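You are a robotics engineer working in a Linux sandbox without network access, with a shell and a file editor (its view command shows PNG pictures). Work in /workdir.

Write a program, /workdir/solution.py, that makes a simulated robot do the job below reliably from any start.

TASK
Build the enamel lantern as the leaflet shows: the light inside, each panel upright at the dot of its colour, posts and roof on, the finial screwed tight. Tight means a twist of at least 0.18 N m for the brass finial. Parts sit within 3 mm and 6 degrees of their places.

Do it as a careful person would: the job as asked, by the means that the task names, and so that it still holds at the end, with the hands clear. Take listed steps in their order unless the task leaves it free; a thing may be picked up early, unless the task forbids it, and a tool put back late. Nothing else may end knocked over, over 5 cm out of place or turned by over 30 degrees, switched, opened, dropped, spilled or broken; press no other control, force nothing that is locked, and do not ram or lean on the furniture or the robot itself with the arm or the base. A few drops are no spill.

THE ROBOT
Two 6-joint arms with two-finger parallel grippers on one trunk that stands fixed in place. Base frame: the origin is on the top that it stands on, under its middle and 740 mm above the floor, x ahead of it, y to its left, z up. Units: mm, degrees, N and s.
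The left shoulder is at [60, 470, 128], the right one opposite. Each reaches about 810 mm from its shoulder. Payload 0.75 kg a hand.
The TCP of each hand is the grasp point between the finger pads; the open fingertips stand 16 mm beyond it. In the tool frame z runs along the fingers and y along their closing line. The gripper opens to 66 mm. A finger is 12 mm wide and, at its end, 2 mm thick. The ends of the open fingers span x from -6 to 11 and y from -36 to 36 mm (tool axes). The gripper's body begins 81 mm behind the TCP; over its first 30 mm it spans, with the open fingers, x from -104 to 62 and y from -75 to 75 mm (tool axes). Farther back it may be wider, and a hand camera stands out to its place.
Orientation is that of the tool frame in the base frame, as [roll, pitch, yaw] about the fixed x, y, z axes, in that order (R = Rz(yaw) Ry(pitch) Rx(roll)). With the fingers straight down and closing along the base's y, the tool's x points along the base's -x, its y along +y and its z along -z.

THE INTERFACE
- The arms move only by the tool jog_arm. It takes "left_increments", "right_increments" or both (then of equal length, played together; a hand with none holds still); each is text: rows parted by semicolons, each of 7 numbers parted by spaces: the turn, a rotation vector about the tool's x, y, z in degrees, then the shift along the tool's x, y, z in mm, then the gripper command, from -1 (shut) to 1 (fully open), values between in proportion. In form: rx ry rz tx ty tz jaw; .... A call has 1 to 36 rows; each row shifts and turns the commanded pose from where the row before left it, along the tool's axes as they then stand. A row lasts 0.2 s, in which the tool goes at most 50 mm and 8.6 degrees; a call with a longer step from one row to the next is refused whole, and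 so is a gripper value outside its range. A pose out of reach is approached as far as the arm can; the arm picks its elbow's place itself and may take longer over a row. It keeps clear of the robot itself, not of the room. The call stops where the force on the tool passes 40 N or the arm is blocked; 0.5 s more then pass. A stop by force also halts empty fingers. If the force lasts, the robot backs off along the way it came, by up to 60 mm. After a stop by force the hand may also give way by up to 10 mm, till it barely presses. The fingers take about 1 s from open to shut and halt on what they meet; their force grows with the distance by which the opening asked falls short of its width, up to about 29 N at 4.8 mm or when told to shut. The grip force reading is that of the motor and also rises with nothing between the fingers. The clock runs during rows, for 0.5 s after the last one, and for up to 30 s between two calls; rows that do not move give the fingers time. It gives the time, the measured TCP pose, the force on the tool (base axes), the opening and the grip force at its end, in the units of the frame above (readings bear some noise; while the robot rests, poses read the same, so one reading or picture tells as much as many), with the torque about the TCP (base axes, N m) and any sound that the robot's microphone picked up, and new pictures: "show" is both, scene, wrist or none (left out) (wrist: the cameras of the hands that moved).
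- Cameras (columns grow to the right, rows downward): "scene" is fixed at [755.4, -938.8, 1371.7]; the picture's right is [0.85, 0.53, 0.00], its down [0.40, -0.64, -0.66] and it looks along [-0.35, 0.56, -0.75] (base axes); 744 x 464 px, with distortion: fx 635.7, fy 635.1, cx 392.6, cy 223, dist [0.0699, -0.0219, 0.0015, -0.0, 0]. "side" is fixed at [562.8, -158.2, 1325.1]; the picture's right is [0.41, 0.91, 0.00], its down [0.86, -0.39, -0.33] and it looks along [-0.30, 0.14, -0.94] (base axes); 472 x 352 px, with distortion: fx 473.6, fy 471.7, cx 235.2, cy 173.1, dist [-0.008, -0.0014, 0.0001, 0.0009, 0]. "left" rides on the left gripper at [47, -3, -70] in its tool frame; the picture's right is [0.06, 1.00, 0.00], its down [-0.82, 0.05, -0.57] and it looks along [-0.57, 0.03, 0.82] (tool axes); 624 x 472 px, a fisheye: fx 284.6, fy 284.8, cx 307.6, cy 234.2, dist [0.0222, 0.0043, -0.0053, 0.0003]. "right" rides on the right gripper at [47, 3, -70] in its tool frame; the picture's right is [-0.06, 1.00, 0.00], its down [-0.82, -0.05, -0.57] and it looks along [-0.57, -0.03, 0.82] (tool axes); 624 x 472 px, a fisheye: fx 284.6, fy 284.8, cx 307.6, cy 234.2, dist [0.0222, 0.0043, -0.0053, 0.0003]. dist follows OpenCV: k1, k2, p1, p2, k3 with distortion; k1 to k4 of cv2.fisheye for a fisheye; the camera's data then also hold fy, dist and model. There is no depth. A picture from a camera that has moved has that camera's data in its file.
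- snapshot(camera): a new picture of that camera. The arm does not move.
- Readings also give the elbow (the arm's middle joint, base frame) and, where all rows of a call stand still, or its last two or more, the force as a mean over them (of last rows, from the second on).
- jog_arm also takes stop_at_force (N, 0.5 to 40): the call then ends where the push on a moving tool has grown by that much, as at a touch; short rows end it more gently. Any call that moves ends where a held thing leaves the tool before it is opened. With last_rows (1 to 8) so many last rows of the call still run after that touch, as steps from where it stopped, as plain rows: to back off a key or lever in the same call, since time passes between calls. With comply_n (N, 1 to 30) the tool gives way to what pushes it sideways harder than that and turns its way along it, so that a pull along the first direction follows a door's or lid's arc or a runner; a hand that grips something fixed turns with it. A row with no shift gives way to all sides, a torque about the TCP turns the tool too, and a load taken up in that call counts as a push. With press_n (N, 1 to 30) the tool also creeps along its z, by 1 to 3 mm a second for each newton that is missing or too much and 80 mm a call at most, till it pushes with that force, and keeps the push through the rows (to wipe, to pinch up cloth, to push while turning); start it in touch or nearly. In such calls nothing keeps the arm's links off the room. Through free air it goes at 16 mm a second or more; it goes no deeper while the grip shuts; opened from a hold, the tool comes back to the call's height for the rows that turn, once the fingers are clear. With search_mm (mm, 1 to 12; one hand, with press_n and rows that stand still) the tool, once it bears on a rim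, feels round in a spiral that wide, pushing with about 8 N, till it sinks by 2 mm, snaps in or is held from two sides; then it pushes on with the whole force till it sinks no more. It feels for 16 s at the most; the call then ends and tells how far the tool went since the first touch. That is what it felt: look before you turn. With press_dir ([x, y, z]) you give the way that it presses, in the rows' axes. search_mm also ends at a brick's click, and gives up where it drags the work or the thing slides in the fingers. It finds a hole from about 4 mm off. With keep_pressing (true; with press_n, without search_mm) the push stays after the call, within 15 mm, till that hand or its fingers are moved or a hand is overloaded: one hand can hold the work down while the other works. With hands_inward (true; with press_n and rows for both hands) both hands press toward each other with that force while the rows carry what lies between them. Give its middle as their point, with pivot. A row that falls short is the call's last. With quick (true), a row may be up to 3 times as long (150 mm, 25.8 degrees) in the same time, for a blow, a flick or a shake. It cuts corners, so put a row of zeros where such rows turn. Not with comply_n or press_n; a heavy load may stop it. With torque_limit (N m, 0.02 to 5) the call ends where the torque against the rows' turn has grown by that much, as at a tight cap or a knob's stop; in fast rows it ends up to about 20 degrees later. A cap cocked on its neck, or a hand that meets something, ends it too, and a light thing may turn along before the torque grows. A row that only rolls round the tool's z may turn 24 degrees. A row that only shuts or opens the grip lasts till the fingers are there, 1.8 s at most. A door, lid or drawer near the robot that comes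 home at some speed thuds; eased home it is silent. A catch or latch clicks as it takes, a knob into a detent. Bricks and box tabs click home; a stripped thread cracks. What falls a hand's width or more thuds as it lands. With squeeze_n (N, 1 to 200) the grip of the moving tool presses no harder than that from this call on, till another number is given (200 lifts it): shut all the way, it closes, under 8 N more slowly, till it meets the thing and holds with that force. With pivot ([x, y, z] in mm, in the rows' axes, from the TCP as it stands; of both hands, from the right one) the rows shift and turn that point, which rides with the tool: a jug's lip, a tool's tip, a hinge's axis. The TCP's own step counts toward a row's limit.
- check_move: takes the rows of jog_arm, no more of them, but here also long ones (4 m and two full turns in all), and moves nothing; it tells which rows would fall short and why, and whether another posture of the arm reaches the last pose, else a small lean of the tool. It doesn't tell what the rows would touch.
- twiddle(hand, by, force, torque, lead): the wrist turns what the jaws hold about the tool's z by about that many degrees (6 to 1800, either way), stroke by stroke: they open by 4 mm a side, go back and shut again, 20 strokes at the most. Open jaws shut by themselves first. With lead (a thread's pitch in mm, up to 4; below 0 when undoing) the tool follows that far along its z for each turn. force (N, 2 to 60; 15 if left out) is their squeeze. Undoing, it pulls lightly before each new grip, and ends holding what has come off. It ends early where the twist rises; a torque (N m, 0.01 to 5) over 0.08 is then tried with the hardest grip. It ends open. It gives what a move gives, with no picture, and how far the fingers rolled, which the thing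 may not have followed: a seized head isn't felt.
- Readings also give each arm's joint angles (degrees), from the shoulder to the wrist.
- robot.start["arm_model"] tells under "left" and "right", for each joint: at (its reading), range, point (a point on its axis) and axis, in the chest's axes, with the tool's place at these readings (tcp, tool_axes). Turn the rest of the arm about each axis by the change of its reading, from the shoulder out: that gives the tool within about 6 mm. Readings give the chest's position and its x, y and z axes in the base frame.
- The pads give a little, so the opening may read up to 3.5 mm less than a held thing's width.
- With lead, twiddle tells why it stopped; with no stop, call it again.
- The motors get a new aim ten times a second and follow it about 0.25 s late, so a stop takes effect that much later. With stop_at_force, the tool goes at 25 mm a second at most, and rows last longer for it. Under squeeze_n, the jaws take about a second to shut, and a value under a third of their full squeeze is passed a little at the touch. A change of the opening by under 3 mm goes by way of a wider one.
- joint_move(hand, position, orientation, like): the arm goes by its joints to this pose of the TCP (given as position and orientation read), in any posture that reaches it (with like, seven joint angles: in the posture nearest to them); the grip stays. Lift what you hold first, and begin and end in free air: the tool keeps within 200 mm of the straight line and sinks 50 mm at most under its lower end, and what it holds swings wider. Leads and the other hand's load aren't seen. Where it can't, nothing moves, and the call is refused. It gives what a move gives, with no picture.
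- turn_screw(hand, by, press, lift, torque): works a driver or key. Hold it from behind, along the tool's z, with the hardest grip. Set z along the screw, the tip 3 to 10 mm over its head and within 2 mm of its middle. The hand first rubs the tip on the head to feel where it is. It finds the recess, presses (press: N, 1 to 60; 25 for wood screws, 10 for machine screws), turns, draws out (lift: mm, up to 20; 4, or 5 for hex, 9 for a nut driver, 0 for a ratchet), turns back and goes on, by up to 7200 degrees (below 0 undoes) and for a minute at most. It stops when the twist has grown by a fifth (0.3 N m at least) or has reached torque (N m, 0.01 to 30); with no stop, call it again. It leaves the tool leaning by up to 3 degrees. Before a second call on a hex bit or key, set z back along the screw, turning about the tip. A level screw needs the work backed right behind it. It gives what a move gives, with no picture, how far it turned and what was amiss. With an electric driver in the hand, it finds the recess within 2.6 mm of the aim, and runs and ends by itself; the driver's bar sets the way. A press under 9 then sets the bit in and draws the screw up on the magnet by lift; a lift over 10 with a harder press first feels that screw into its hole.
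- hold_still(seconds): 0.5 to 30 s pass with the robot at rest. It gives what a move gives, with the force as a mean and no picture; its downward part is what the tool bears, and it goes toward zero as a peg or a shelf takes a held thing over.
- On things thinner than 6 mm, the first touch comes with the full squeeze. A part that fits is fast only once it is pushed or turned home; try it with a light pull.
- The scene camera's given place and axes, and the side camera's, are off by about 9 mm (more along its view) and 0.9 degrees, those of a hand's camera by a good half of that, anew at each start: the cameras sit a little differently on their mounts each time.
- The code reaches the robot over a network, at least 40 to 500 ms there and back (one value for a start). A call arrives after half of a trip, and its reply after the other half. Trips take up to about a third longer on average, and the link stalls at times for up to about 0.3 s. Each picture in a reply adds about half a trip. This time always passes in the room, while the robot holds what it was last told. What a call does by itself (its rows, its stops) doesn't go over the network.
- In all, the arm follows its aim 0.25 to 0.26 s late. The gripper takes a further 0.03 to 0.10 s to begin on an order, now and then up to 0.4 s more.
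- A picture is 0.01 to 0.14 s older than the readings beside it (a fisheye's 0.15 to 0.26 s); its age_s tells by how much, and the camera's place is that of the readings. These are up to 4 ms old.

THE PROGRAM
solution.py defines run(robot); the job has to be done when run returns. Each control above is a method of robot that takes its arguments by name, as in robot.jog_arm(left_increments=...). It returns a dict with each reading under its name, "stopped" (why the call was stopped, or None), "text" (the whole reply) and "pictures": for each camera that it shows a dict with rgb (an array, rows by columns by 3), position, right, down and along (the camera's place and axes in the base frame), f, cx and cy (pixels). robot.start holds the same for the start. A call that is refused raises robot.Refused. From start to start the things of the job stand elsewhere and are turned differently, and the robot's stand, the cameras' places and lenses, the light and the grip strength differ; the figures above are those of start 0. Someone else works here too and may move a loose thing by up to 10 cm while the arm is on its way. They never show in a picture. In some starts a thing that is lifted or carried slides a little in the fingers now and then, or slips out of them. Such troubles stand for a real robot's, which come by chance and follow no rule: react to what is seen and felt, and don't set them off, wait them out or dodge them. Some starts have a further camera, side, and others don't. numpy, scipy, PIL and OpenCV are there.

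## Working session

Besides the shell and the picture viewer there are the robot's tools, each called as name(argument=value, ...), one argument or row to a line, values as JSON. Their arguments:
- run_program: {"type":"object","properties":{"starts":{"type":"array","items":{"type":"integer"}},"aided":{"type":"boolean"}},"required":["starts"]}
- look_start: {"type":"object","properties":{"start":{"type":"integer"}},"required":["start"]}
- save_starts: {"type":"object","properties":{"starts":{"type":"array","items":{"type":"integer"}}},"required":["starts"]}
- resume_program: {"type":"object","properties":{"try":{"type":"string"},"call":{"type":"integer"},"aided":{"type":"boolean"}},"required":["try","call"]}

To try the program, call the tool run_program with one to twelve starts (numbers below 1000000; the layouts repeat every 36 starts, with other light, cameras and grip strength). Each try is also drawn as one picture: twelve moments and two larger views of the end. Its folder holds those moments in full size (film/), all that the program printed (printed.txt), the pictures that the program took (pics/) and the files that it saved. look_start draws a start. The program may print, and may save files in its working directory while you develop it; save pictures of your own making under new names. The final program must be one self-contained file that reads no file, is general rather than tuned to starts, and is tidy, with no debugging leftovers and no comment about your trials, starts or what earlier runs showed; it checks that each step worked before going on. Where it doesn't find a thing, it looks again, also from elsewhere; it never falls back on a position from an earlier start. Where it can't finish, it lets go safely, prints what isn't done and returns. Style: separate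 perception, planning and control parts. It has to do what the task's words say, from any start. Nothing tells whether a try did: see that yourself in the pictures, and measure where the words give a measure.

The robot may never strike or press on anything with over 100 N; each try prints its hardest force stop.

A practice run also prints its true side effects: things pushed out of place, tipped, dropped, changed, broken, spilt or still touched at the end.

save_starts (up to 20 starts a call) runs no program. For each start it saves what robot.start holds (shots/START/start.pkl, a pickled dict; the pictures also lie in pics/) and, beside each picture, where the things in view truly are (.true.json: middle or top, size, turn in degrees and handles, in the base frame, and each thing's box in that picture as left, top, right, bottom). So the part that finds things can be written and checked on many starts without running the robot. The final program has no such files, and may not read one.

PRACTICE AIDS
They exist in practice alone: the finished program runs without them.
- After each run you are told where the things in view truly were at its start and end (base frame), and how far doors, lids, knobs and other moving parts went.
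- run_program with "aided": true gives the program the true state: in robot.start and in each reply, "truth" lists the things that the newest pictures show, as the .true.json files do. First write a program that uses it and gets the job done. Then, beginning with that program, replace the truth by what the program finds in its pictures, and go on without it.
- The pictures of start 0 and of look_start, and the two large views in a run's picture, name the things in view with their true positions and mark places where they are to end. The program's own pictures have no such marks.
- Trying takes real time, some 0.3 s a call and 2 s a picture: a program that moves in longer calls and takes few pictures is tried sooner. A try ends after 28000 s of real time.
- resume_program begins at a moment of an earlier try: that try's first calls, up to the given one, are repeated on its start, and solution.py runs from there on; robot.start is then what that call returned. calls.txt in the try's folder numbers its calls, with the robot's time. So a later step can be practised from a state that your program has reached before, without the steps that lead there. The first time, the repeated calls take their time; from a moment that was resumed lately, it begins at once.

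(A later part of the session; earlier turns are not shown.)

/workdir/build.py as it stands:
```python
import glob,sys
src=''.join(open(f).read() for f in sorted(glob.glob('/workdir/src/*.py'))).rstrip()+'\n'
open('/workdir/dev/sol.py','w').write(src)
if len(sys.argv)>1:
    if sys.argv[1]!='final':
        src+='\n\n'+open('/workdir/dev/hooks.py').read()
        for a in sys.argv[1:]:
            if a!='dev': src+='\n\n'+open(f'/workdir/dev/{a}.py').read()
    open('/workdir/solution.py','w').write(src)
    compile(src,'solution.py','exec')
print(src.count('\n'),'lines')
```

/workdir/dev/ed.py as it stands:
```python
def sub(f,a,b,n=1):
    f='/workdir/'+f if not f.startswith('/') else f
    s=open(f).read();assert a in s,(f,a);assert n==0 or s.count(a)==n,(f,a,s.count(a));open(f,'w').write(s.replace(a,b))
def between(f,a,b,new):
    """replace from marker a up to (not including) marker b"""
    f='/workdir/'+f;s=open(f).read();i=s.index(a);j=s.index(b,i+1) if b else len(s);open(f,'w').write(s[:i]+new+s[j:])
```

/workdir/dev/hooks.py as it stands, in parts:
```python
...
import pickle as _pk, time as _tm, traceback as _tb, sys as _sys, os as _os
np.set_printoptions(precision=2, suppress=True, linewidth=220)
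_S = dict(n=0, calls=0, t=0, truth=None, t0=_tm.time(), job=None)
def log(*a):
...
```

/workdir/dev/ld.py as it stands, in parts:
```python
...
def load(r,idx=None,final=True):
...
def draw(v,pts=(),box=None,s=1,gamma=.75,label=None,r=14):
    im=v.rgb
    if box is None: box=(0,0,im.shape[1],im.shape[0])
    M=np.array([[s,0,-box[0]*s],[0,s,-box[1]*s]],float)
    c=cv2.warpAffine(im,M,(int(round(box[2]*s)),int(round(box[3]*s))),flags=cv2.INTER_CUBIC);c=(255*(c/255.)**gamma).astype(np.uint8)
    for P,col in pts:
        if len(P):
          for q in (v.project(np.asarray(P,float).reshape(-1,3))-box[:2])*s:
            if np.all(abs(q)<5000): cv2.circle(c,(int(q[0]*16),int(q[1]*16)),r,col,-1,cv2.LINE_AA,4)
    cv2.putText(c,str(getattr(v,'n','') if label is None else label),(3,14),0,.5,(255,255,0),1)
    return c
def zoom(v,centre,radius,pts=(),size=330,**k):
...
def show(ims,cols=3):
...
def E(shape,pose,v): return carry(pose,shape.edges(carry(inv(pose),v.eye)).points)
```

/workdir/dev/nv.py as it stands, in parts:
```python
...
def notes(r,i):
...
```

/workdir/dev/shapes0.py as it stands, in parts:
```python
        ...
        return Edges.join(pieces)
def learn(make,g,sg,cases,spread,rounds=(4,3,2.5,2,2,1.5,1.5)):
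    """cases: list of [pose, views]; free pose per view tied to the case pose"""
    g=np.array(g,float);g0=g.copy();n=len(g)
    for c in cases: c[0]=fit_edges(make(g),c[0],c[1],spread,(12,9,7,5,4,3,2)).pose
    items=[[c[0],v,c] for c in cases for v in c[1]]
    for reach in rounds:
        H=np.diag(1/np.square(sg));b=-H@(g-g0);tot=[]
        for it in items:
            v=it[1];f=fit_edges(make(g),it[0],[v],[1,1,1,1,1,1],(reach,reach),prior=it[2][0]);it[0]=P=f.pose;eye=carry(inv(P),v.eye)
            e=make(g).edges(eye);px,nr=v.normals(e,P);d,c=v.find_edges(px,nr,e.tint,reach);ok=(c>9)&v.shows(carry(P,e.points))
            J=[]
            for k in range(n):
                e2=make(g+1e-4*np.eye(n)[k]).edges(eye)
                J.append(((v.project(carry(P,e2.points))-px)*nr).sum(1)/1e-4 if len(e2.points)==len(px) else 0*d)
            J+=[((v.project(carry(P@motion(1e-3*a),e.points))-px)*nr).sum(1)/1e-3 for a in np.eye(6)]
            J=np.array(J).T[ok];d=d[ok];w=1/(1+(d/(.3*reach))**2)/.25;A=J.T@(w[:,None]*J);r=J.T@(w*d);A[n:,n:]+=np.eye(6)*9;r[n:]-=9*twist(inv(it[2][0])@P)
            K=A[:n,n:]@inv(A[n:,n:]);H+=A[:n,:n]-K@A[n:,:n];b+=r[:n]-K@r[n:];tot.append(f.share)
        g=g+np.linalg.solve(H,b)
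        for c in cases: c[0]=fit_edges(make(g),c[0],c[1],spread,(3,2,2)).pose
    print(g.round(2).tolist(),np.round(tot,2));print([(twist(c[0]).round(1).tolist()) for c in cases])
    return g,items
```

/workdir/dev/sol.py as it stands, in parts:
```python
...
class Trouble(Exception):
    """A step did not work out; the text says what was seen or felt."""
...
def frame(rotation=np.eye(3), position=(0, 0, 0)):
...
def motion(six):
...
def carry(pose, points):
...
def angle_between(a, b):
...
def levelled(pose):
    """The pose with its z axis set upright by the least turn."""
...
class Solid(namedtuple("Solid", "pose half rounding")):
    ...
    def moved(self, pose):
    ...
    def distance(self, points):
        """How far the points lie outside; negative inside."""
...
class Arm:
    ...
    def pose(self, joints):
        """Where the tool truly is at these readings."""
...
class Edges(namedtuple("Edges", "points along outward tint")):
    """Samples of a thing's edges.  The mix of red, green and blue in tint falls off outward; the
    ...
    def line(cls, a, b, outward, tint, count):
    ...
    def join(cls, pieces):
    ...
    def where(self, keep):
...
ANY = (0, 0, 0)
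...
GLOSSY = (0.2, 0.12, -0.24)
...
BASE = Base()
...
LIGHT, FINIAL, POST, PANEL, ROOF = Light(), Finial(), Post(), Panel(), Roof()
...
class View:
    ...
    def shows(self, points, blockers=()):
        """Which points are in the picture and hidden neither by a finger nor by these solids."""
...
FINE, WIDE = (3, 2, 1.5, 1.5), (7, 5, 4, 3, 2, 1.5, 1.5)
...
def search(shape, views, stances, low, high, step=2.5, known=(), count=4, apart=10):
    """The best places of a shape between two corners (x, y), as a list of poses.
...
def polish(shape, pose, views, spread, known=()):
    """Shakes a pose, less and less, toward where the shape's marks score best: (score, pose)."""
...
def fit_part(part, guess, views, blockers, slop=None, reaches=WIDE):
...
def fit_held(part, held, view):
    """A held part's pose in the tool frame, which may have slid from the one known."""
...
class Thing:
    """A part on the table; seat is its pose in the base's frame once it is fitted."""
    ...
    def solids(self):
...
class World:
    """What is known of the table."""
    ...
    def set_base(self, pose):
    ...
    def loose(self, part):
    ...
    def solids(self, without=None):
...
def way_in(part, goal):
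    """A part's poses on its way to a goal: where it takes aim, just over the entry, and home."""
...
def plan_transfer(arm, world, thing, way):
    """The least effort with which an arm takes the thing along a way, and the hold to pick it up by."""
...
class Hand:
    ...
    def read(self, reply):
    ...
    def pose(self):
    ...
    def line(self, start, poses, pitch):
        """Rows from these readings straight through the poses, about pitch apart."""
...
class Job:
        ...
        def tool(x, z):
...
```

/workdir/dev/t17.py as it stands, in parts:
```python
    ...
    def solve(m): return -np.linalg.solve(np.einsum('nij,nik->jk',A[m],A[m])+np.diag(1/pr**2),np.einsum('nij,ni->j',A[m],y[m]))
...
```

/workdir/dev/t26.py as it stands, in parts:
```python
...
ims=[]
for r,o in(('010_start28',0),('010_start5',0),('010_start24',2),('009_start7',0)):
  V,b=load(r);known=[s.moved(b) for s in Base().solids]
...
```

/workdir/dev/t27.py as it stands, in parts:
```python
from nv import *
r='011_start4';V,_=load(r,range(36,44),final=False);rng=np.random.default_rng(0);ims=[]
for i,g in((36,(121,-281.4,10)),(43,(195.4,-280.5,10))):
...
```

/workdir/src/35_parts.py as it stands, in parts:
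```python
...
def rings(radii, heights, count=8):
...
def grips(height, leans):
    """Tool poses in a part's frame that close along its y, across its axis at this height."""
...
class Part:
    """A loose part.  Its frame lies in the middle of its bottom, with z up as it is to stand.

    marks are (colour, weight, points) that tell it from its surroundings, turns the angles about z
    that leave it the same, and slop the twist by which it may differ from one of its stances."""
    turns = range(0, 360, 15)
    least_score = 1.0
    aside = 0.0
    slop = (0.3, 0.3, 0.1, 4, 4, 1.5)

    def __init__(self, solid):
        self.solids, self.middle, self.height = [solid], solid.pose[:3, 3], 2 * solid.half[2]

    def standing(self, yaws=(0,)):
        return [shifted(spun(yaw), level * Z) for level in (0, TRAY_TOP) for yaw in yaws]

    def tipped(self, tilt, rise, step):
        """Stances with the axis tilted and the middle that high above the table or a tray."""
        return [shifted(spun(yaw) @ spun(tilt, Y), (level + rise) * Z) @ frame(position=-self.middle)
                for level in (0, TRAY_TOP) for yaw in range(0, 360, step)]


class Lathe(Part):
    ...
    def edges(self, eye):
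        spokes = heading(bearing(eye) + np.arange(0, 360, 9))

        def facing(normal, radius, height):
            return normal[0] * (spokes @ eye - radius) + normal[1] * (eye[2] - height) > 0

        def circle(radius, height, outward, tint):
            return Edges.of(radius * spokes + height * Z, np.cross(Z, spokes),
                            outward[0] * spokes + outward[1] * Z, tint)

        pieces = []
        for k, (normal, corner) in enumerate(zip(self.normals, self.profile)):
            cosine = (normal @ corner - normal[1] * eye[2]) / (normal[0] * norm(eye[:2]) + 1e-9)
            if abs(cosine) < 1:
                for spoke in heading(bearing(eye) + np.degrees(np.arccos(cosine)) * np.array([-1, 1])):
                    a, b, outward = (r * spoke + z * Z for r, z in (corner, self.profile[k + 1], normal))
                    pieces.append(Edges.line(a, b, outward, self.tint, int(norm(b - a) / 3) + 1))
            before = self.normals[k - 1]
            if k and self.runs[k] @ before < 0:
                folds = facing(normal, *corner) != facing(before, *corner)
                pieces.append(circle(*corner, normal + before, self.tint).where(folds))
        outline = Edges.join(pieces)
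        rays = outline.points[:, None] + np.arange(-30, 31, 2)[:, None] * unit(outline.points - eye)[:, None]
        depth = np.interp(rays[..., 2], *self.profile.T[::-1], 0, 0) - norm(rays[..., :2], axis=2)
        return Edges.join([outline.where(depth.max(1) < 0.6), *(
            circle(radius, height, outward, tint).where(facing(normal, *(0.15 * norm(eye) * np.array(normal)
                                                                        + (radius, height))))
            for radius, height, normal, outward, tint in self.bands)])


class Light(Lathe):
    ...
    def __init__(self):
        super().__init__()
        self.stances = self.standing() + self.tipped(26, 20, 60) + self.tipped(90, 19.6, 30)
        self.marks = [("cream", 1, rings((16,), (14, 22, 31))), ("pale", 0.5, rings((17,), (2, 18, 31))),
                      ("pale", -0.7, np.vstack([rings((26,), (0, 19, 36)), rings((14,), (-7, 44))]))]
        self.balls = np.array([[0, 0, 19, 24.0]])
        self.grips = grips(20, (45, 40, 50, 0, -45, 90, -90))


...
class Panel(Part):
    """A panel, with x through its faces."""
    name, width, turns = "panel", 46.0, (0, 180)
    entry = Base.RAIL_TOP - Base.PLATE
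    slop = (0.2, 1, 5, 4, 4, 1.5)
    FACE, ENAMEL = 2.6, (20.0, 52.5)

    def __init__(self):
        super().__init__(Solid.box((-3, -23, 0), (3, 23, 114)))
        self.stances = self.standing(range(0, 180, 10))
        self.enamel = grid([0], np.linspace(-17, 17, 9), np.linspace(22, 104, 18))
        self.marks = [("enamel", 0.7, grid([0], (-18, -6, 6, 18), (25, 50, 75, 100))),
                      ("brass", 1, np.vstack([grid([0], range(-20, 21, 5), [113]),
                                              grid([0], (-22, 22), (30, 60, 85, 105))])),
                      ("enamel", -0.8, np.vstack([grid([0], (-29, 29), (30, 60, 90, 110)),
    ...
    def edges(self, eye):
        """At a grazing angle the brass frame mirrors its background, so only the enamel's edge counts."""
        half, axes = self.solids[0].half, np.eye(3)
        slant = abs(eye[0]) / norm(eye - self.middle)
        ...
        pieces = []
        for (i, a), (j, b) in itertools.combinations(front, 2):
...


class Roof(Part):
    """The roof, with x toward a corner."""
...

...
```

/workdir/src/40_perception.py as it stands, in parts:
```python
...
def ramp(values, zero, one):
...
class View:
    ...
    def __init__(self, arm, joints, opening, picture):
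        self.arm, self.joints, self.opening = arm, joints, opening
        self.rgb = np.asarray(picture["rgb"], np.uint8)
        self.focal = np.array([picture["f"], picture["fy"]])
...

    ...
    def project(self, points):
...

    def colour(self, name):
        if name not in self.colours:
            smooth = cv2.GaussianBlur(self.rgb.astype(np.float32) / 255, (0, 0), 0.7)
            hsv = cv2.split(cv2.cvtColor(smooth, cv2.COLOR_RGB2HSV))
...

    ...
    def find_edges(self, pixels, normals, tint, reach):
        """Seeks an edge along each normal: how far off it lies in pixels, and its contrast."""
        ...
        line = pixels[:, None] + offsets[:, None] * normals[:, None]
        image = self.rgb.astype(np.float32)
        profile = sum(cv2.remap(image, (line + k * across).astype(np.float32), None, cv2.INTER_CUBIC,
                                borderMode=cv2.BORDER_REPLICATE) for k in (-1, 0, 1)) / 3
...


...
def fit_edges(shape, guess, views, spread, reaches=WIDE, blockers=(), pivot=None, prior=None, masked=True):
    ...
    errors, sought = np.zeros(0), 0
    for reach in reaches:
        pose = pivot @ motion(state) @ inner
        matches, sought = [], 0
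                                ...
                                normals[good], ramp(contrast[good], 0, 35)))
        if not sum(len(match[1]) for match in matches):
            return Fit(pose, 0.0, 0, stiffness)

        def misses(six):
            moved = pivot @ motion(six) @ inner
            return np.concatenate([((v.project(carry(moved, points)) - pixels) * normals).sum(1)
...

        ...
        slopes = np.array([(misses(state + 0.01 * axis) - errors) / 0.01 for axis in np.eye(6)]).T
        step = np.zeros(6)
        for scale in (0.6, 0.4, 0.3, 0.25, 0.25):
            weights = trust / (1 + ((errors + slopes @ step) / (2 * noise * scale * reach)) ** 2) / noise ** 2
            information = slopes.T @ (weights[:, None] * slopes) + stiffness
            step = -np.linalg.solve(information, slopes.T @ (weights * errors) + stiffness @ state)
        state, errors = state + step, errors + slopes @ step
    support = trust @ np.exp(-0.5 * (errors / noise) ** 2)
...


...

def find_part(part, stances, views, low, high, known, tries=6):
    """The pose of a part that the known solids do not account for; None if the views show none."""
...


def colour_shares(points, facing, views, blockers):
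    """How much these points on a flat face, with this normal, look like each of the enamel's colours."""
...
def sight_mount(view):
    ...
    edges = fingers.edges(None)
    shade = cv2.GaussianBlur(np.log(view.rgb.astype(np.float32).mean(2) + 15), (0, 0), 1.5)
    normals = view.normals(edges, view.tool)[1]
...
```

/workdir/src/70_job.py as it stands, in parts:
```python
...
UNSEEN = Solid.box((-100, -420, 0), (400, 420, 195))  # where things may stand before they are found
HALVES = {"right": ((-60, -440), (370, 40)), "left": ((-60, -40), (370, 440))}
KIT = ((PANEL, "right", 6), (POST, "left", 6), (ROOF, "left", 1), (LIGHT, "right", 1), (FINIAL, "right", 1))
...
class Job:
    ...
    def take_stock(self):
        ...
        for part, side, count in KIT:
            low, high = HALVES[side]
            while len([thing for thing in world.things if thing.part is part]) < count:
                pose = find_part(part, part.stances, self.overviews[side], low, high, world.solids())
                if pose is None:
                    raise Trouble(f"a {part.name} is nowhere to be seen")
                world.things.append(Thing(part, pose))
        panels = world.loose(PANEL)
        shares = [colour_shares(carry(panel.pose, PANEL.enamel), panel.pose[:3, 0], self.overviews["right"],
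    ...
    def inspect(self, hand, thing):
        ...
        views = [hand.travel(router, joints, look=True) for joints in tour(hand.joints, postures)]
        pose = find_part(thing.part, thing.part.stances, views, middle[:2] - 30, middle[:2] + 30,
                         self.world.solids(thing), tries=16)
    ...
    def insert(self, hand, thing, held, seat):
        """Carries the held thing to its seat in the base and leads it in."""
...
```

run_program(
  starts=[0,6,16],
)

```text
start 0: the program ran to its end; ended at 96 s after 27 calls; force stops 0; side effects: none; picture: runs/012_start0/film.png
truly, at the start (base frame, mm): lantern base middle [252.0, 6.0, 94.0], turned -56.0 degrees; blue crane panel middle [200.0, -280.0, 67.0], turned 90.0 degrees; teal pine panel middle [125.0, -190.0, 67.0], turned 90.0 degrees; yellow blossom panel middle [50.0, -280.0, 67.0], turned 90.0 degrees; blue crane panel middle [50.0, -190.0, 67.0], turned 90.0 degrees; teal pine panel middle [200.0, -190.0, 67.0], turned 90.0 degrees; yellow blossom panel middle [125.0, -280.0, 67.0], turned 90.0 degrees; red lantern post middle [95.0, 195.0, 63.0], turned 90.0 degrees; red lantern post middle [95.0, 255.0, 63.0], turned 90.0 degrees; red lantern post middle [95.0, 315.0, 63.0], turned 90.0 degrees; red lantern post middle [40.0, 195.0, 63.0], turned 90.0 degrees; red lantern post middle [40.0, 255.0, 63.0], turned 90.0 degrees; red lantern post middle [40.0, 315.0, 63.0], turned 90.0 degrees; cream ring light middle [326.0, -335.0, 23.0], turned 49.0 degrees; green lantern roof middle [238.0, 249.0, 34.0], turned -3.0 degrees; brass finial middle [344.0, -213.0, 20.0], turned -120.0 degrees
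truly, at the end (base frame, mm): lantern base middle [252.0, 6.0, 94.0], turned -56.0 degrees; blue crane panel middle [200.0, -280.0, 67.0], turned 90.0 degrees; teal pine panel middle [125.0, -190.0, 67.0], turned 90.0 degrees; yellow blossom panel middle [50.0, -280.0, 67.0], turned 90.0 degrees; blue crane panel middle [50.0, -190.0, 67.0], turned 90.0 degrees; teal pine panel middle [200.0, -190.0, 67.0], turned 90.0 degrees; yellow blossom panel middle [125.0, -280.0, 67.0], turned 90.0 degrees; red lantern post middle [95.0, 195.0, 63.0], turned 90.0 degrees; red lantern post middle [95.0, 255.0, 63.0], turned 90.0 degrees; red lantern post middle [95.0, 315.0, 63.0], turned 90.0 degrees; red lantern post middle [40.0, 195.0, 63.0], turned 90.0 degrees; red lantern post middle [40.0, 255.0, 63.0], turned 90.0 degrees; red lantern post middle [40.0, 315.0, 63.0], turned 90.0 degrees; cream ring light middle [326.0, -335.0, 23.0], turned 49.0 degrees; green lantern roof middle [238.0, 249.0, 34.0], turned -3.0 degrees; brass finial middle [344.0, -213.0, 20.0], turned -120.0 degrees

start 6: the program ran to its end; ended at 221 s after 49 calls; force stops 0; side effects: lantern panel4 is still touched; picture: runs/012_start6/film.png
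truly, at the start (base frame, mm): lantern base middle [222.0, 13.0, 94.0], turned -10.0 degrees; blue crane panel middle [200.0, -280.0, 67.0], turned 90.0 degrees; teal pine panel middle [125.0, -190.0, 67.0], turned 90.0 degrees; yellow blossom panel middle [50.0, -280.0, 67.0], turned 90.0 degrees; blue crane panel middle [50.0, -190.0, 67.0], turned 90.0 degrees; teal pine panel middle [200.0, -190.0, 67.0], turned 90.0 degrees; yellow blossom panel middle [125.0, -280.0, 67.0], turned 90.0 degrees; red lantern post middle [95.0, 195.0, 63.0], turned 90.0 degrees; red lantern post middle [95.0, 255.0, 63.0], turned 90.0 degrees; red lantern post middle [95.0, 315.0, 63.0], turned 90.0 degrees; red lantern post middle [40.0, 195.0, 63.0], turned 90.0 degrees; red lantern post middle [40.0, 255.0, 63.0], turned 90.0 degrees; red lantern post middle [40.0, 315.0, 63.0], turned 90.0 degrees; cream ring light middle [246.0, -259.0, 29.0], turned 144.0 degrees; green lantern roof middle [220.0, 255.0, 34.0], turned 90.0 degrees; brass finial middle [327.0, -126.0, 20.0], turned 134.0 degrees
truly, at the end (base frame, mm): lantern base middle [222.0, 13.0, 94.0], turned -10.0 degrees; blue crane panel middle [200.0, -280.0, 67.0], turned 90.0 degrees; teal pine panel middle [125.0, -190.0, 67.0], turned 90.0 degrees; yellow blossom panel middle [50.0, -280.0, 67.0], turned 90.0 degrees; blue crane panel middle [50.0, -190.0, 67.0], turned 90.0 degrees; teal pine panel middle [231.0, 68.0, 76.0], turned 171.0 degrees; yellow blossom panel middle [125.0, -280.0, 67.0], turned 90.0 degrees; red lantern post middle [95.0, 195.0, 63.0], turned 90.0 degrees; red lantern post middle [95.0, 255.0, 63.0], turned 90.0 degrees; red lantern post middle [95.0, 315.0, 63.0], turned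 90.0 degrees; red lantern post middle [40.0, 195.0, 63.0], turned 90.0 degrees; red lantern post middle [40.0, 255.0, 63.0], turned 90.0 degrees; red lantern post middle [40.0, 315.0, 63.0], turned 90.0 degrees; cream ring light middle [221.0, 12.0, 37.0], turned 74.0 degrees; green lantern roof middle [220.0, 255.0, 34.0], turned 90.0 degrees; brass finial middle [327.0, -126.0, 20.0], turned 134.0 degrees

start 16: the program ran to its end; ended at 151 s after 34 calls; force stops 0; side effects: lantern light is still touched; picture: runs/012_start16/film.png
truly, at the start (base frame, mm): lantern base middle [236.0, 10.0, 94.0], turned -26.0 degrees; blue crane panel middle [207.0, -269.0, 67.0], turned 89.0 degrees; teal pine panel middle [133.0, -178.0, 67.0], turned 89.0 degrees; yellow blossom panel middle [57.0, -267.0, 67.0], turned 89.0 degrees; blue crane panel middle [58.0, -177.0, 67.0], turned 89.0 degrees; teal pine panel middle [208.0, -179.0, 67.0], turned 89.0 degrees; yellow blossom panel middle [132.0, -268.0, 67.0], turned 89.0 degrees; red lantern post middle [95.0, 195.0, 63.0], turned 90.0 degrees; red lantern post middle [95.0, 255.0, 63.0], turned 90.0 degrees; red lantern post middle [95.0, 315.0, 63.0], turned 90.0 degrees; red lantern post middle [40.0, 195.0, 63.0], turned 90.0 degrees; red lantern post middle [40.0, 255.0, 63.0], turned 90.0 degrees; red lantern post middle [40.0, 315.0, 63.0], turned 90.0 degrees; cream ring light middle [256.0, -350.0, 19.0], turned 178.0 degrees; green lantern roof middle [220.0, 255.0, 34.0], turned 90.0 degrees; brass finial middle [259.0, -141.0, 30.0], turned -87.0 degrees
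truly, at the end (base frame, mm): lantern base middle [236.0, 10.0, 94.0], turned -26.0 degrees; blue crane panel middle [207.0, -269.0, 67.0], turned 89.0 degrees; teal pine panel middle [133.0, -178.0, 67.0], turned 89.0 degrees; yellow blossom panel middle [57.0, -267.0, 67.0], turned 89.0 degrees; blue crane panel middle [58.0, -177.0, 67.0], turned 89.0 degrees; teal pine panel middle [208.0, -179.0, 67.0], turned 89.0 degrees; yellow blossom panel middle [132.0, -268.0, 67.0], turned 89.0 degrees; red lantern post middle [95.0, 195.0, 63.0], turned 90.0 degrees; red lantern post middle [95.0, 255.0, 63.0], turned 90.0 degrees; red lantern post middle [95.0, 315.0, 63.0], turned 90.0 degrees; red lantern post middle [40.0, 195.0, 63.0], turned 90.0 degrees; red lantern post middle [40.0, 255.0, 63.0], turned 90.0 degrees; red lantern post middle [40.0, 315.0, 63.0], turned 90.0 degrees; cream ring light middle [256.0, -351.0, 52.0], turned 178.0 degrees; green lantern roof middle [220.0, 255.0, 34.0], turned 90.0 degrees; brass finial middle [259.0, -141.0, 30.0], turned -87.0 degrees
```

```bash
cd /workdir; cat > dev/lg.sh <<'E'
#!/bin/bash
# lg.sh run [tail n]
grep -v '^  *File\|^    \|^$' /workdir/runs/$1/log.txt | tail -${2:-20} | cut -c1-${3:-170}
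E
chmod +x dev/lg.sh; dev/lg.sh 012_start0 3 200; head -1 runs/012_start0/log.txt; dev/lg.sh 012_start6 20; dev/lg.sh 012_start16 9; tail -1 runs/012_start6/replies.txt | cut -c1-100; cd dev; python3 nv.py 012_start6 36 37 39 40 012_start16 29 30 c=3 s=400
```

```text
[27 t96 v25] EXC Traceback (most recent call last):
<run_path>.Trouble: a light is nowhere to be seen
[27 t96 v25] END real 240
[27 t96 v25] cal [1.11 1.26 3.12 0.99 3.14 1.24 1.71 1.52 1.79 1.12 0.94 1.38] [ -0.    -0.     4.2  251.41  11.47  -0.  ]
[43 t192 v36]  at grasp [ 0.55  0.6   0.06  0.83 -0.09  3.46]
[44 t194 v36]  opening 45.1 32.7
[45 t197 v37]   lifted 0.59 73.2 [-2.92  0.87  0.36] [-0.09 -0.18 -0.07]
[45 t197 v37]  insert teal panel 1.54 [ 71.23  39.81  48.15   2.73  84.92 -10.27]
[46 t203 v38]   held 0.65 69.78 [ 19.18   0.61 111.89] [ 1.99 -0.13 -0.81]
[46 t203 v38]   base 0.84 202.99 [ 0.01  0.06 -0.    0.12 -0.36 -0.23]
[47 t210 v39]   rehearsed [-0.   -0.06 -0.4   0.63  0.3  13.4 ]
[47 t210 v39]   held 0.58 68.32 [ 21.27   0.81 111.67] [ 1.82 -0.15 -0.65]
[47 t210 v39]   base 0.71 97.35 [-0.05  0.11 -0.19 -0.28 -0.07  0.41]
[47 t210 v39]   seen [ 0.11  0.97 -0.02 -1.27  0.62 13.01]
[48 t218 v40]   tried [ 0.02 -0.03 -0.01 -1.03  0.2   6.91] [4.0, 12.4, 3.6]
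[48 t218 v40]   held 0.71 75.2 [ 19.85   0.75 111.82] [ 1.93 -0.15 -0.76]
[48 t218 v40]   base 0.59 67.29 [-0.05  0.05  0.28  0.05 -0.05  0.19]
[48 t218 v40]   seen [-0.   -0.87 -0.49  0.34 -0.09  6.88]
[49 t220 v41]   home [ 0.06  0.35  0.09 -1.06  0.1  -1.46] [-3.4, -12.3, -3.8]
[49 t220 v41]   held 0.6 68.22 [ 20.32   0.75 111.71] [ 1.96 -0.14 -0.8 ]
[49 t220 v41]   base 0.0 0 [ 0.   -0.   -0.   -0.03 -0.02 -0.06]
[49 t220 v41] EXC py", line 1528, in build
<run_path>.Trouble: the base is not where it was
[49 t220 v41] END real 452
[30 t134 v28] inspect light [ 256.26 -349.57   19.14] [-0.01 -1.   -0.02]
[30 t134 v28] plans [np.float64(3.66)]
[31 t142 v29] pick light 0.7 46.92 [-0.47 -0.18 -0.    0.38 -0.45 -0.12]
[32 t147 v29]  at grasp [-0.39 -0.   -0.42 -2.3   0.41  1.57]
[33 t148 v29]  opening 39.0 27.1
[34 t151 v30]   lifted 0.53 45.68 [ 0.6   0.16 -0.42] [ 0.75  0.1  -0.27]
[34 t151 v30] EXC 75, in run
<run_path>.Trouble: the light cannot be led in as it is held
[34 t151 v30] END real 313
49 jog_arm {'show': 'wrist'} t: 220.5 | left_position: [295.6, 427.4, 263.7] | left_orientation: [17
```

View /workdir/pics/m.png

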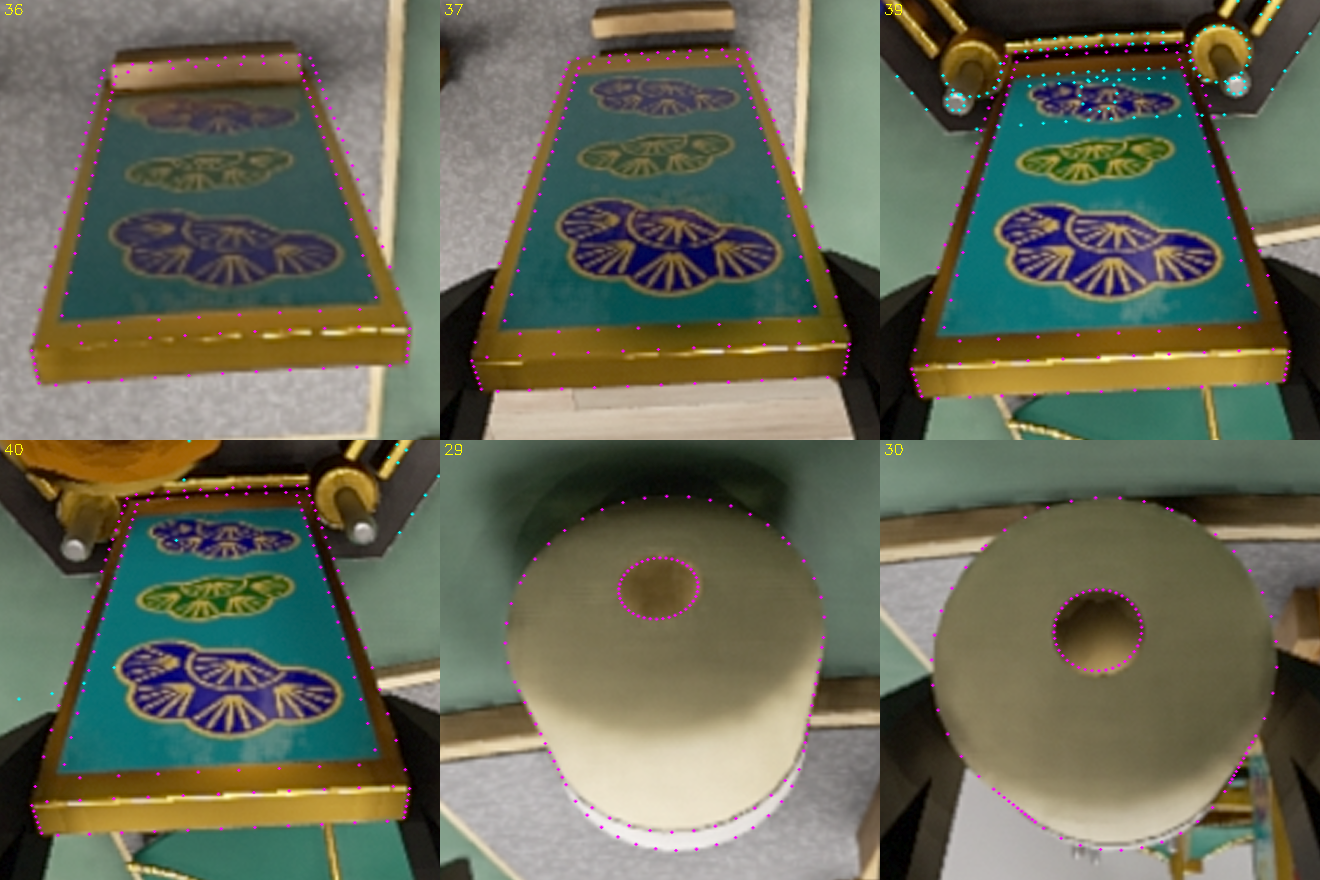

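```bash
cd /workdir/dev; cat > t29.py <<'E'
from nv import *
from shapes0 import learn
class P2:
    def __init__(s,g): s.g=g
    def edges(s,eye):
        t,w,h,F,ew,lo,hi=s.g;mid=h/2*Z
        half, axes = np.array([t,w,h/2]), np.eye(3)
        front = {(k, way): way * (eye - mid)[k] > [3,23,57][k] for k in range(3) for way in (-1, 1)}
        pieces=[];slant = abs(eye[0]) / norm(eye - 57*Z)
        for (i, a), (j, b) in itertools.combinations(front, 2):
            rim = front[i, a] != front[j, b]
            if i != j and (rim and (slant > 0.25 or j==2 and b==1) or (j, b) == (2, 1) and front[i, a]):
                outward, along = a * axes[i] + b * axes[j], axes[3 - i - j] * half
                at = mid + outward * half
                pieces.append(Edges.line(at - along, at + along, outward, GLOSSY if rim else ANY,[8,16,24][3-i-j]))
        f=np.sign(eye[0])*F
        for y in(-1,1): pieces.append(Edges.line((f,y*ew,20),(f,y*ew,hi),y*Y,ANY,24))
        for z,o in((lo,-Z),(hi,Z)):
            if slant>.25 or z<50: pieces.append(Edges.line((f,-ew,z),(f,ew,z),o,ANY,14))
        return Edges.join(pieces)
cs=[]
for r,ids in(('012_start6',(36,37,38,39,40)),('011_start4',(36,43,37,41))):
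    V,_=load(r,ids,final=False)
    for i in ids:
        P=notes(r,i)[0][1]
        if r=='011_start4':
            if i in(36,43): P=levelled(P);P[:3,3]=(121,-280.6,8.5) if i==36 else (196.5,-280.5,8)
            else: P=V[i].tool@fit_held(PANEL,inv(V[37].tool)@notes(r,37)[0][1],V[i]).pose
        cs.append([P,[V[i]]])
V,b=load('010_start28',(29,30,31));W,b2=load('010_start5',(29,30))
for v,xy in((V[29],(196,-189)),(V[30],(196,-189)),(V[31],(196,-189)),(W[29],(199,-187)),(W[30],(199,-187))):
    cs.append([fit_part(PANEL,frame(position=(*xy,9)),[v],[],[1,1,3,4,4,2],(12,9,*WIDE)).pose,[v]])
import shapes0
src=open('shapes0.py').read().split('def learn')[1].replace('(12,9,7,5,4,3,2)','(3,2,2)')
exec('def learn'+src)
g,it=learn(P2,[3,23,114,2.6,20.3,6.5,109],[.5,.01,.01,1,1,3,3],cs,[1,1,1,2,2,2],(3,2.5,2,2,1.5,1.5,1.5,1.5))
show([zoom(v,carry(P,(0,0,80)),48,[(E(P2(g),P,v),(255,0,255))],size=400,r=12) for P,v,_ in [it[k] for k in(1,3,9,6)]],4)
E
python3 t29.py | head -2 | cut -c1-400; cat > t30.py <<'E'
from nv import *
V,b=load('012_start0');vs=[v for v in V.values() if v.arm.side=='right'][-6:];known=[s.moved(b) for s in BASE.solids]
for p in search(LIGHT,vs,LIGHT.stances,(-60,-440),(370,40),known=known,count=8):
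    s,p=polish(LIGHT,p,vs,LIGHT.slop,known);f=fit_part(LIGHT,p,vs,known,reaches=(9,*WIDE));print(round(s,2),round(f.share,2),carry(p,LIGHT.middle),p[:3,2],carry(f.pose,LIGHT.middle),f.pose[:3,2])
print([v.shows(np.array([[326,-335,23.]]))[0] for v in vs])
E
python3 t30.py
```

```text
[2.88, 23.0, 114.0, 3.21, 20.21, 6.99, 109.22] [0.73 0.88 0.88 0.8  0.74 0.9  0.92 0.72 0.73 0.91 0.91 0.65 0.83 0.6 ]
[[0.7, 1.8, 0.8, 200.1, -190.6, 8.0], [0.3, 0.0, -0.3, 202.1, -193.6, 40.7], [-1.0, 1.1, 80.9, 233.8, 66.6, 52.5], [-0.0, 0.5, 80.5, 233.6, 66.8, 31.8], [0.4, 0.8, 81.2, 232.7, 65.2, 25.7], [0.1, 0.2, -0.6, 121.4, -280.0, 7.4], [0.1, -0.4, -0.9, 196.9, -280.8, 7.7], [-1.2, -0.2, -144.5, 329.1, 22.3, 50.0], [-1.4, -0.0, -145.1, 324.9, 22.5, 22.1], [-0.3, 1.1, -0.7, 192.1, -190.2, 10.4], [0.0, 1.0, 
0.88 0.18 [ 371.69 -174.79   18.4 ] [0.51 0.36 0.78] [ 372.13 -171.93   18.84] [0.57 0.43 0.7 ]
0.89 0.3 [ 367.93 -179.78   28.91] [-0.99  0.02 -0.12] [ 374.23 -165.72   17.22] [-0.99  0.05 -0.1 ]
0.94 0.3 [ 369.59 -166.13   18.03] [-0.98  0.03 -0.2 ] [ 374.66 -162.39   14.63] [-1.    0.02 -0.06]
0.89 0.3 [ 371.34 -168.22   18.82] [ 0.97 -0.04  0.24] [ 374.93 -164.91   17.53] [ 0.99 -0.    0.17]
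0.87 0.29 [ 362.75 -178.87   27.2 ] [ 0.99 -0.05  0.12] [ 363.11 -180.72   29.38] [ 0.95 -0.12  0.27]
0.88 0.29 [ 366.03 -178.18   26.32] [0.9  0.38 0.2 ] [ 365.25 -179.78   27.89] [ 0.97 -0.01  0.25]
0.89 0.27 [ 369.17 -174.27   17.14] [0.7 0.1 0.7] [ 377.82 -170.12    5.94] [0.63 0.06 0.77]
0.86 0.28 [ 365.55 -178.27   26.25] [ 0.96 -0.2   0.21] [ 363.51 -180.78   29.05] [ 0.95 -0.11  0.28]
[np.True_, np.True_, np.False_, np.True_, np.True_, np.True_]
```

View /workdir/pics/m.png

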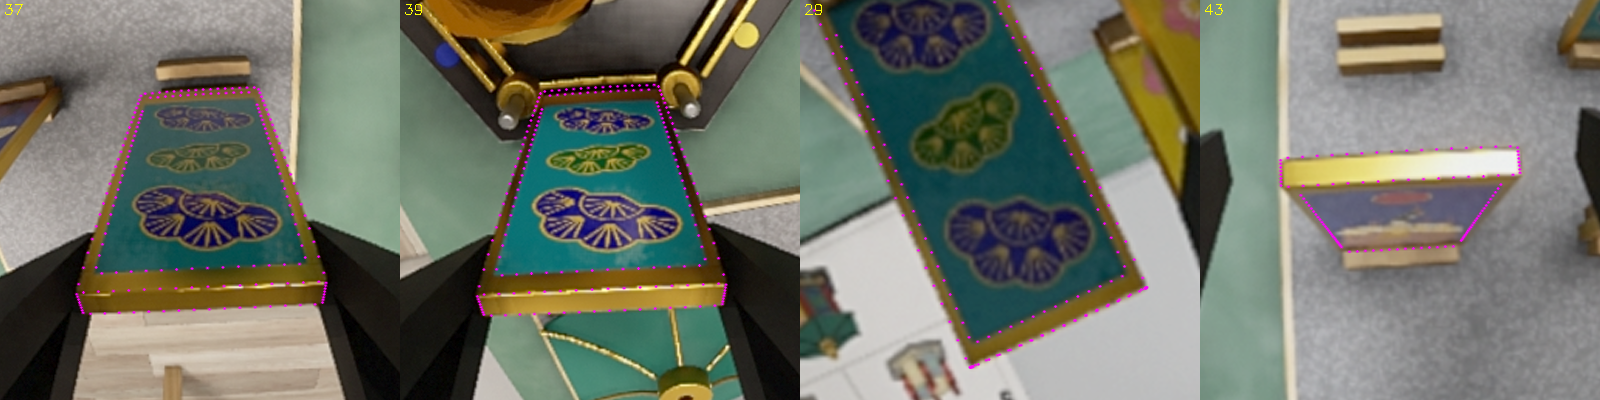

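```bash
cd /workdir; cat > /tmp/e.py <<'E'
import sys;sys.path.insert(0,'/workdir/dev')
from ed import *
f='src/35_parts.py'
between(f,'''        pieces = []
        for (i, a), (j, b) in itertools''','class Roof','''        pieces = []
        for (i, a), (j, b) in itertools.combinations(front, 2):
            rim, top = front[i, a] != front[j, b], (j, b) == (2, 1)
            if i != j and (rim and (top or slant > 0.22 or front[1, -1] or front[1, 1]) or top and front[i, a]):
                outward, along = a * axes[i] + b * axes[j], axes[3 - i - j] * half
                at = self.middle + outward * half
                pieces.append(Edges.line(at - along, at + along, outward, GLOSSY if rim else ANY,
                                         int(norm(along) / 4) + 7))
        if slant > 0.06:
            face, side, end = [3.15 * np.sign(eye[0]), 0, 58.1], 20.2 * Y, 51.1 * Z
            pieces += [Edges.line(face + out - along, face + out + along, out, ANY, int(norm(along) / 3) + 6)
                       for out, along in [(side, end), (-side, end), (-end, side), (end, side)][:3 + (slant > 0.22)]]
        return Edges.join(pieces)


''')
sub(f,'''    FACE, ENAMEL = 2.6, (20.0, 52.5)
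''','')
sub(f,"half, axes = self.solids[0].half, np.eye(3)","half, axes = np.array([2.9, 23, 57]), np.eye(3)")
between(f,'''        self.marks = [("cream"''','''        self.balls = np.array([[0, 0, 19''','''        around = np.vstack([rings((27,), (0, 19, 36)), rings((14,), (-8, 45))])
        self.marks = [("cream", 0.7, rings((16,), (14, 22, 31))), ("cream", -0.6, around),
                      ("pale", 0.7, rings((17,), (2, 18, 31))), ("pale", -0.6, around)]
''')
sub(f,'grips(20, (45, 40, 50, 0, -45, 90, -90))','grips(25, (50, 55, 45, 0, -45, 90, -90))')
sub('src/70_job.py','(370, 40)), "left": ((-60, -40), (370, 440))','(360, 40)), "left": ((-60, -40), (360, 440))')
E
python3 /tmp/e.py; python3 build.py; cd dev; cat > t31.py <<'E'
from nv import *
import cProfile,pstats
sol.log=lambda *a:0
def mk(r):
    V,b=load(r,range(26));j=Job.__new__(Job);j.world=World();j.world.set_base(b)
    j.overviews={s:[v for v in V.values() if v.arm.side==s][-6:] for s in('left','right')};return j,V
j,V=mk('012_start0')
p=cProfile.Profile();p.enable();j.take_stock();p.disable()
for t in j.world.things[-2:]: print(t,carry(t.pose,t.part.middle),t.pose[:3,2])
pstats.Stats(p).sort_stats('cumtime').print_stats(14)
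a=j.overviews['right'][0].arm;w=j.world
t=time.time();print(plan_transfer(a,w,w.loose(LIGHT)[0],way_in(LIGHT,w.base_pose@frame(position=18*Z)))[0],time.time()-t)
E
python3 t31.py | cut -c1-150 | grep -v '^$'; env | grep -i thread; python3 -c "import cv2;print(cv2.getNumThreads())"
```

```text
1535 lines
light [ 328.22 -330.56   14.57] [-0.57 -0.82 -0.03]
finial [ 343.92 -207.44   17.93] [-0.25 -0.14  0.96]
         13902519 function calls (13901836 primitive calls) in 21.567 seconds
   Ordered by: cumulative time
   List reduced from 241 to 14 due to restriction <14>
   ncalls  tottime  percall  cumtime  percall filename:lineno(function)
        1    0.000    0.000   21.589   21.589 /workdir/dev/sol.py:1396(take_stock)
       15    0.002    0.000   21.470    1.431 /workdir/dev/sol.py:818(find_part)
       90    0.001    0.000   14.503    0.161 /workdir/dev/sol.py:813(fit_part)
       90    0.199    0.002   14.502    0.161 /workdir/dev/sol.py:693(fit_edges)
11389/10708    0.226    0.000    5.563    0.001 {built-in method builtins.sum}
    72592    4.075    0.000    4.917    0.000 /workdir/dev/sol.py:635(project)
     4356    0.127    0.000    4.014    0.001 /workdir/dev/sol.py:642(shows)
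       15    0.058    0.004    3.958    0.264 /workdir/dev/sol.py:740(search)
    71460    1.494    0.000    3.742    0.000 /workdir/dev/sol.py:115(hides)
    22032    0.029    0.000    3.545    0.000 /workdir/dev/sol.py:767(<genexpr>)
    21036    0.302    0.000    3.516    0.000 /workdir/dev/sol.py:754(layer)
     4192    0.692    0.000    3.224    0.001 /workdir/dev/sol.py:666(find_edges)
       90    0.192    0.002    3.001    0.033 /workdir/dev/sol.py:779(polish)
     2304    0.285    0.000    2.528    0.001 /workdir/dev/sol.py:422(edges)
3.08453866778075 0.2655758857727051
2
```

```bash
cd /workdir; cat > /tmp/e.py <<'E'
import sys;sys.path.insert(0,'/workdir/dev')
from ed import *
f='src/40_perception.py'
between(f,'def find_part(','def colour_shares','''def try_place(part, pose, views, known):
    """Refines a place where a part may be: how well it then matches the views, and its pose."""
    score, rough = polish(part, pose, views, part.slop, known)
    if score < 0.4:
        return 0, pose
    fit = fit_part(part, rough, views, known, reaches=(9, 6, 4, 3, 2, 1.5))
    sound = fit.share > 0.35 and angle_between(fit.pose[:3, 2], rough[:3, 2]) < 35
    return score + fit.share if sound else 0, fit.pose


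def find_parts(part, count, views, low, high, known):
    """The poses of up to so many parts that the known solids do not account for."""
    found, before = [], -1
    while before < len(found) < count:
        before = len(found)
        for pose in search(part, views, part.stances, low, high, 3.0, known, count + 5, 0.7 * part.width):
            if len(found) < count and all(solid.distance(carry(pose, part.middle)) > 5 for solid in known):
                match, pose = try_place(part, pose, views, known)
                if match > 1:
                    found.append(pose)
                    known = known + [solid.moved(pose) for solid in part.solids]
    return found


def find_stance(part, near, views, known):
    """The pose of a part that may lie any way round, near a point; None if the views show none."""
    poses = search(part, views, part.stances, near[:2] - 30, near[:2] + 30, known=known, count=12)
    match, pose = max((try_place(part, pose, views, known) for pose in poses), key=lambda tried: tried[0],
                      default=(0, None))
    return pose if match > 1 else None


''')
sub(f,'''        image = self.rgb.astype(np.float32)
        profile = sum(cv2.remap(image, ''','''        profile = sum(cv2.remap(self.rgb, ''')
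sub(f,'np.asarray(picture["rgb"], np.uint8)','np.asarray(picture["rgb"], np.float32)')
sub(f,'self.rgb.astype(np.float32) / 255','self.rgb / 255')
sub(f,'view.rgb.astype(np.float32).mean(2)','view.rgb.mean(2)')
between(f,'''    for reach in reaches:
        pose = pivot''','''        if not sum(len''','''    for step, reach in enumerate(reaches):
        pose = pivot @ motion(state) @ inner
        if step in (0, 3):
            shown = [view.edges_of(shape, pose, blockers) if masked else shape.edges(None) for view in views]
        matches, sought = [], sum(len(edges.points) for edges in shown)
        for view, edges in zip(views, shown):
            if len(edges.points):
                pixels, normals = view.normals(edges, pose)
                offsets, contrast = view.find_edges(pixels, normals, edges.tint, reach)
                good = contrast > 9
                matches.append((view, edges.points[good], (pixels + offsets[:, None] * normals)[good],
                                normals[good], ramp(contrast[good], 0, 35)))
''')
sub(f,'''        step = np.zeros(6)
        for scale in (0.6, 0.4, 0.3, 0.25, 0.25):
            weights = trust / (1 + ((errors + slopes @ step) /''','''        change = np.zeros(6)
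        for scale in (0.6, 0.4, 0.3, 0.25, 0.25):
            weights = trust / (1 + ((errors + slopes @ change) /''')
sub(f,'''            step = -np.linalg.solve(information, slopes.T @ (weights * errors) + stiffness @ state)
        state, errors = state + step, errors + slopes @ step''','''            change = -np.linalg.solve(information, slopes.T @ (weights * errors) + stiffness @ state)
        state, errors = state + change, errors + slopes @ change''')
between(f,'''        def misses(six):
            moved = pivot''','''        change = np.zeros(6)''','''        moved = np.array([pivot @ motion(state + nudge) @ inner for nudge in 0.01 * np.eye(7, 6, -1)])
        misses = np.hstack([((view.project(points @ moved[:, :3, :3].transpose(0, 2, 1) + moved[:, None, :3, 3])
                              - pixels) * normals).sum(2) for view, points, pixels, normals, _ in matches])
        errors, slopes = misses[0], (misses[1:] - misses[0]).T / 0.01
        trust = np.concatenate([match[4] for match in matches])
''')
sub(f,'''    def colour(self, name):''','''    def edges_of(self, shape, pose, blockers):
        edges = shape.edges(carry(inv(pose), self.eye))
        return edges.where(self.shows(carry(pose, edges.points), blockers)) if len(edges.points) else edges

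    def colour(self, name):''')
sub('src/35_parts.py','''    least_score = 1.0
''','')
f='src/70_job.py'
between(f,'''            low, high = HALVES''','''        panels = world''','''            poses = find_parts(part, count, self.overviews[side], *HALVES[side], world.solids())
            if len(poses) < count:
                raise Trouble(f"a {part.name} is nowhere to be seen")
            world.things += [Thing(part, pose) for pose in poses]
''')
between(f,'''        pose = find_part(thing''','''        if pose is None:
            raise Trouble(f"the {thing}''','''        pose = find_stance(thing.part, middle, views, self.world.solids(thing))
''')
sub('dev/ld.py',"c=cv2.warpAffine(im,M,","c=cv2.warpAffine(im.astype(np.uint8),M,")
sub('dev/hooks.py',"np.set_printoptions","cv2.setNumThreads(1)\nnp.set_printoptions")
E
python3 /tmp/e.py; python3 build.py; cd dev; sed -i 's/print_stats(14)/print_stats(8)/' t31.py; python3 t31.py | cut -c1-150 | grep -v '^$'; cat > t32.py <<'E'
from nv import *
for r,ids in(('012_start6',range(37,42)),('011_start4',range(37,42))):
    V,_=load(r,ids,final=False);H=inv(V[37].tool)@notes(r,37)[0][1]
    for i in ids:
        t=time.time();f=fit_held(PANEL,H,V[i]);H=f.pose;print(i,round(f.share,2),round(f.support),H[:3,3],carry(H,(0,0,114)),round(time.time()-t,2))
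E
python3 t32.py
```

```text
1549 lines
light [ 325.73 -326.31   12.01] [-0.31  0.95  0.06]
finial [ 343.92 -207.23   17.82] [-0.25 -0.12  0.96]
         897896 function calls (897669 primitive calls) in 2.992 seconds
   Ordered by: cumulative time
   List reduced from 249 to 8 due to restriction <8>
   ncalls  tottime  percall  cumtime  percall filename:lineno(function)
        1    0.000    0.000    2.993    2.993 /workdir/dev/sol.py:1413(take_stock)
        5    0.001    0.000    2.846    0.569 /workdir/dev/sol.py:825(find_parts)
2157/1932    0.079    0.000    1.516    0.001 {built-in method builtins.sum}
       15    0.000    0.000    1.473    0.098 /workdir/dev/sol.py:815(try_place)
        5    0.021    0.004    1.368    0.274 /workdir/dev/sol.py:737(search)
    11492    0.015    0.000    1.189    0.000 /workdir/dev/sol.py:764(<genexpr>)
    11056    0.080    0.000    1.174    0.000 /workdir/dev/sol.py:751(layer)
       15    0.000    0.000    0.953    0.064 /workdir/dev/sol.py:810(fit_part)
2.5808181614896677 0.29197120666503906
37 0.86 123 [ 17.96   0.86 111.98] [ 1.99 -0.17 -0.89] 0.04
38 0.9 116 [ 18.06   0.8  111.67] [ 2.33 -0.16 -1.24] 0.04
39 0.86 113 [ 18.31   0.79 111.78] [ 2.22 -0.15 -1.07] 0.04
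40 0.88 112 [ 18.36   0.78 111.75] [ 2.25 -0.16 -1.1 ] 0.04
41 0.83 113 [ 18.46   0.78 111.72] [ 2.24 -0.16 -1.12] 0.04
37 0.94 74 [-20.12  -0.05 109.95] [ 8.43  0.08 -0.42] 0.04
38 0.88 68 [-19.63  -0.02 110.14] [ 8.31  0.06 -0.38] 0.04
39 0.85 70 [-19.12  -0.98 110.27] [ 8.3   0.14 -0.38] 0.03
40 0.92 70 [-19.86  -0.22 109.98] [ 8.43  0.1  -0.45] 0.04
41 0.75 65 [-20.54  -0.04 109.88] [ 8.66  0.06 -0.32] 0.04
```

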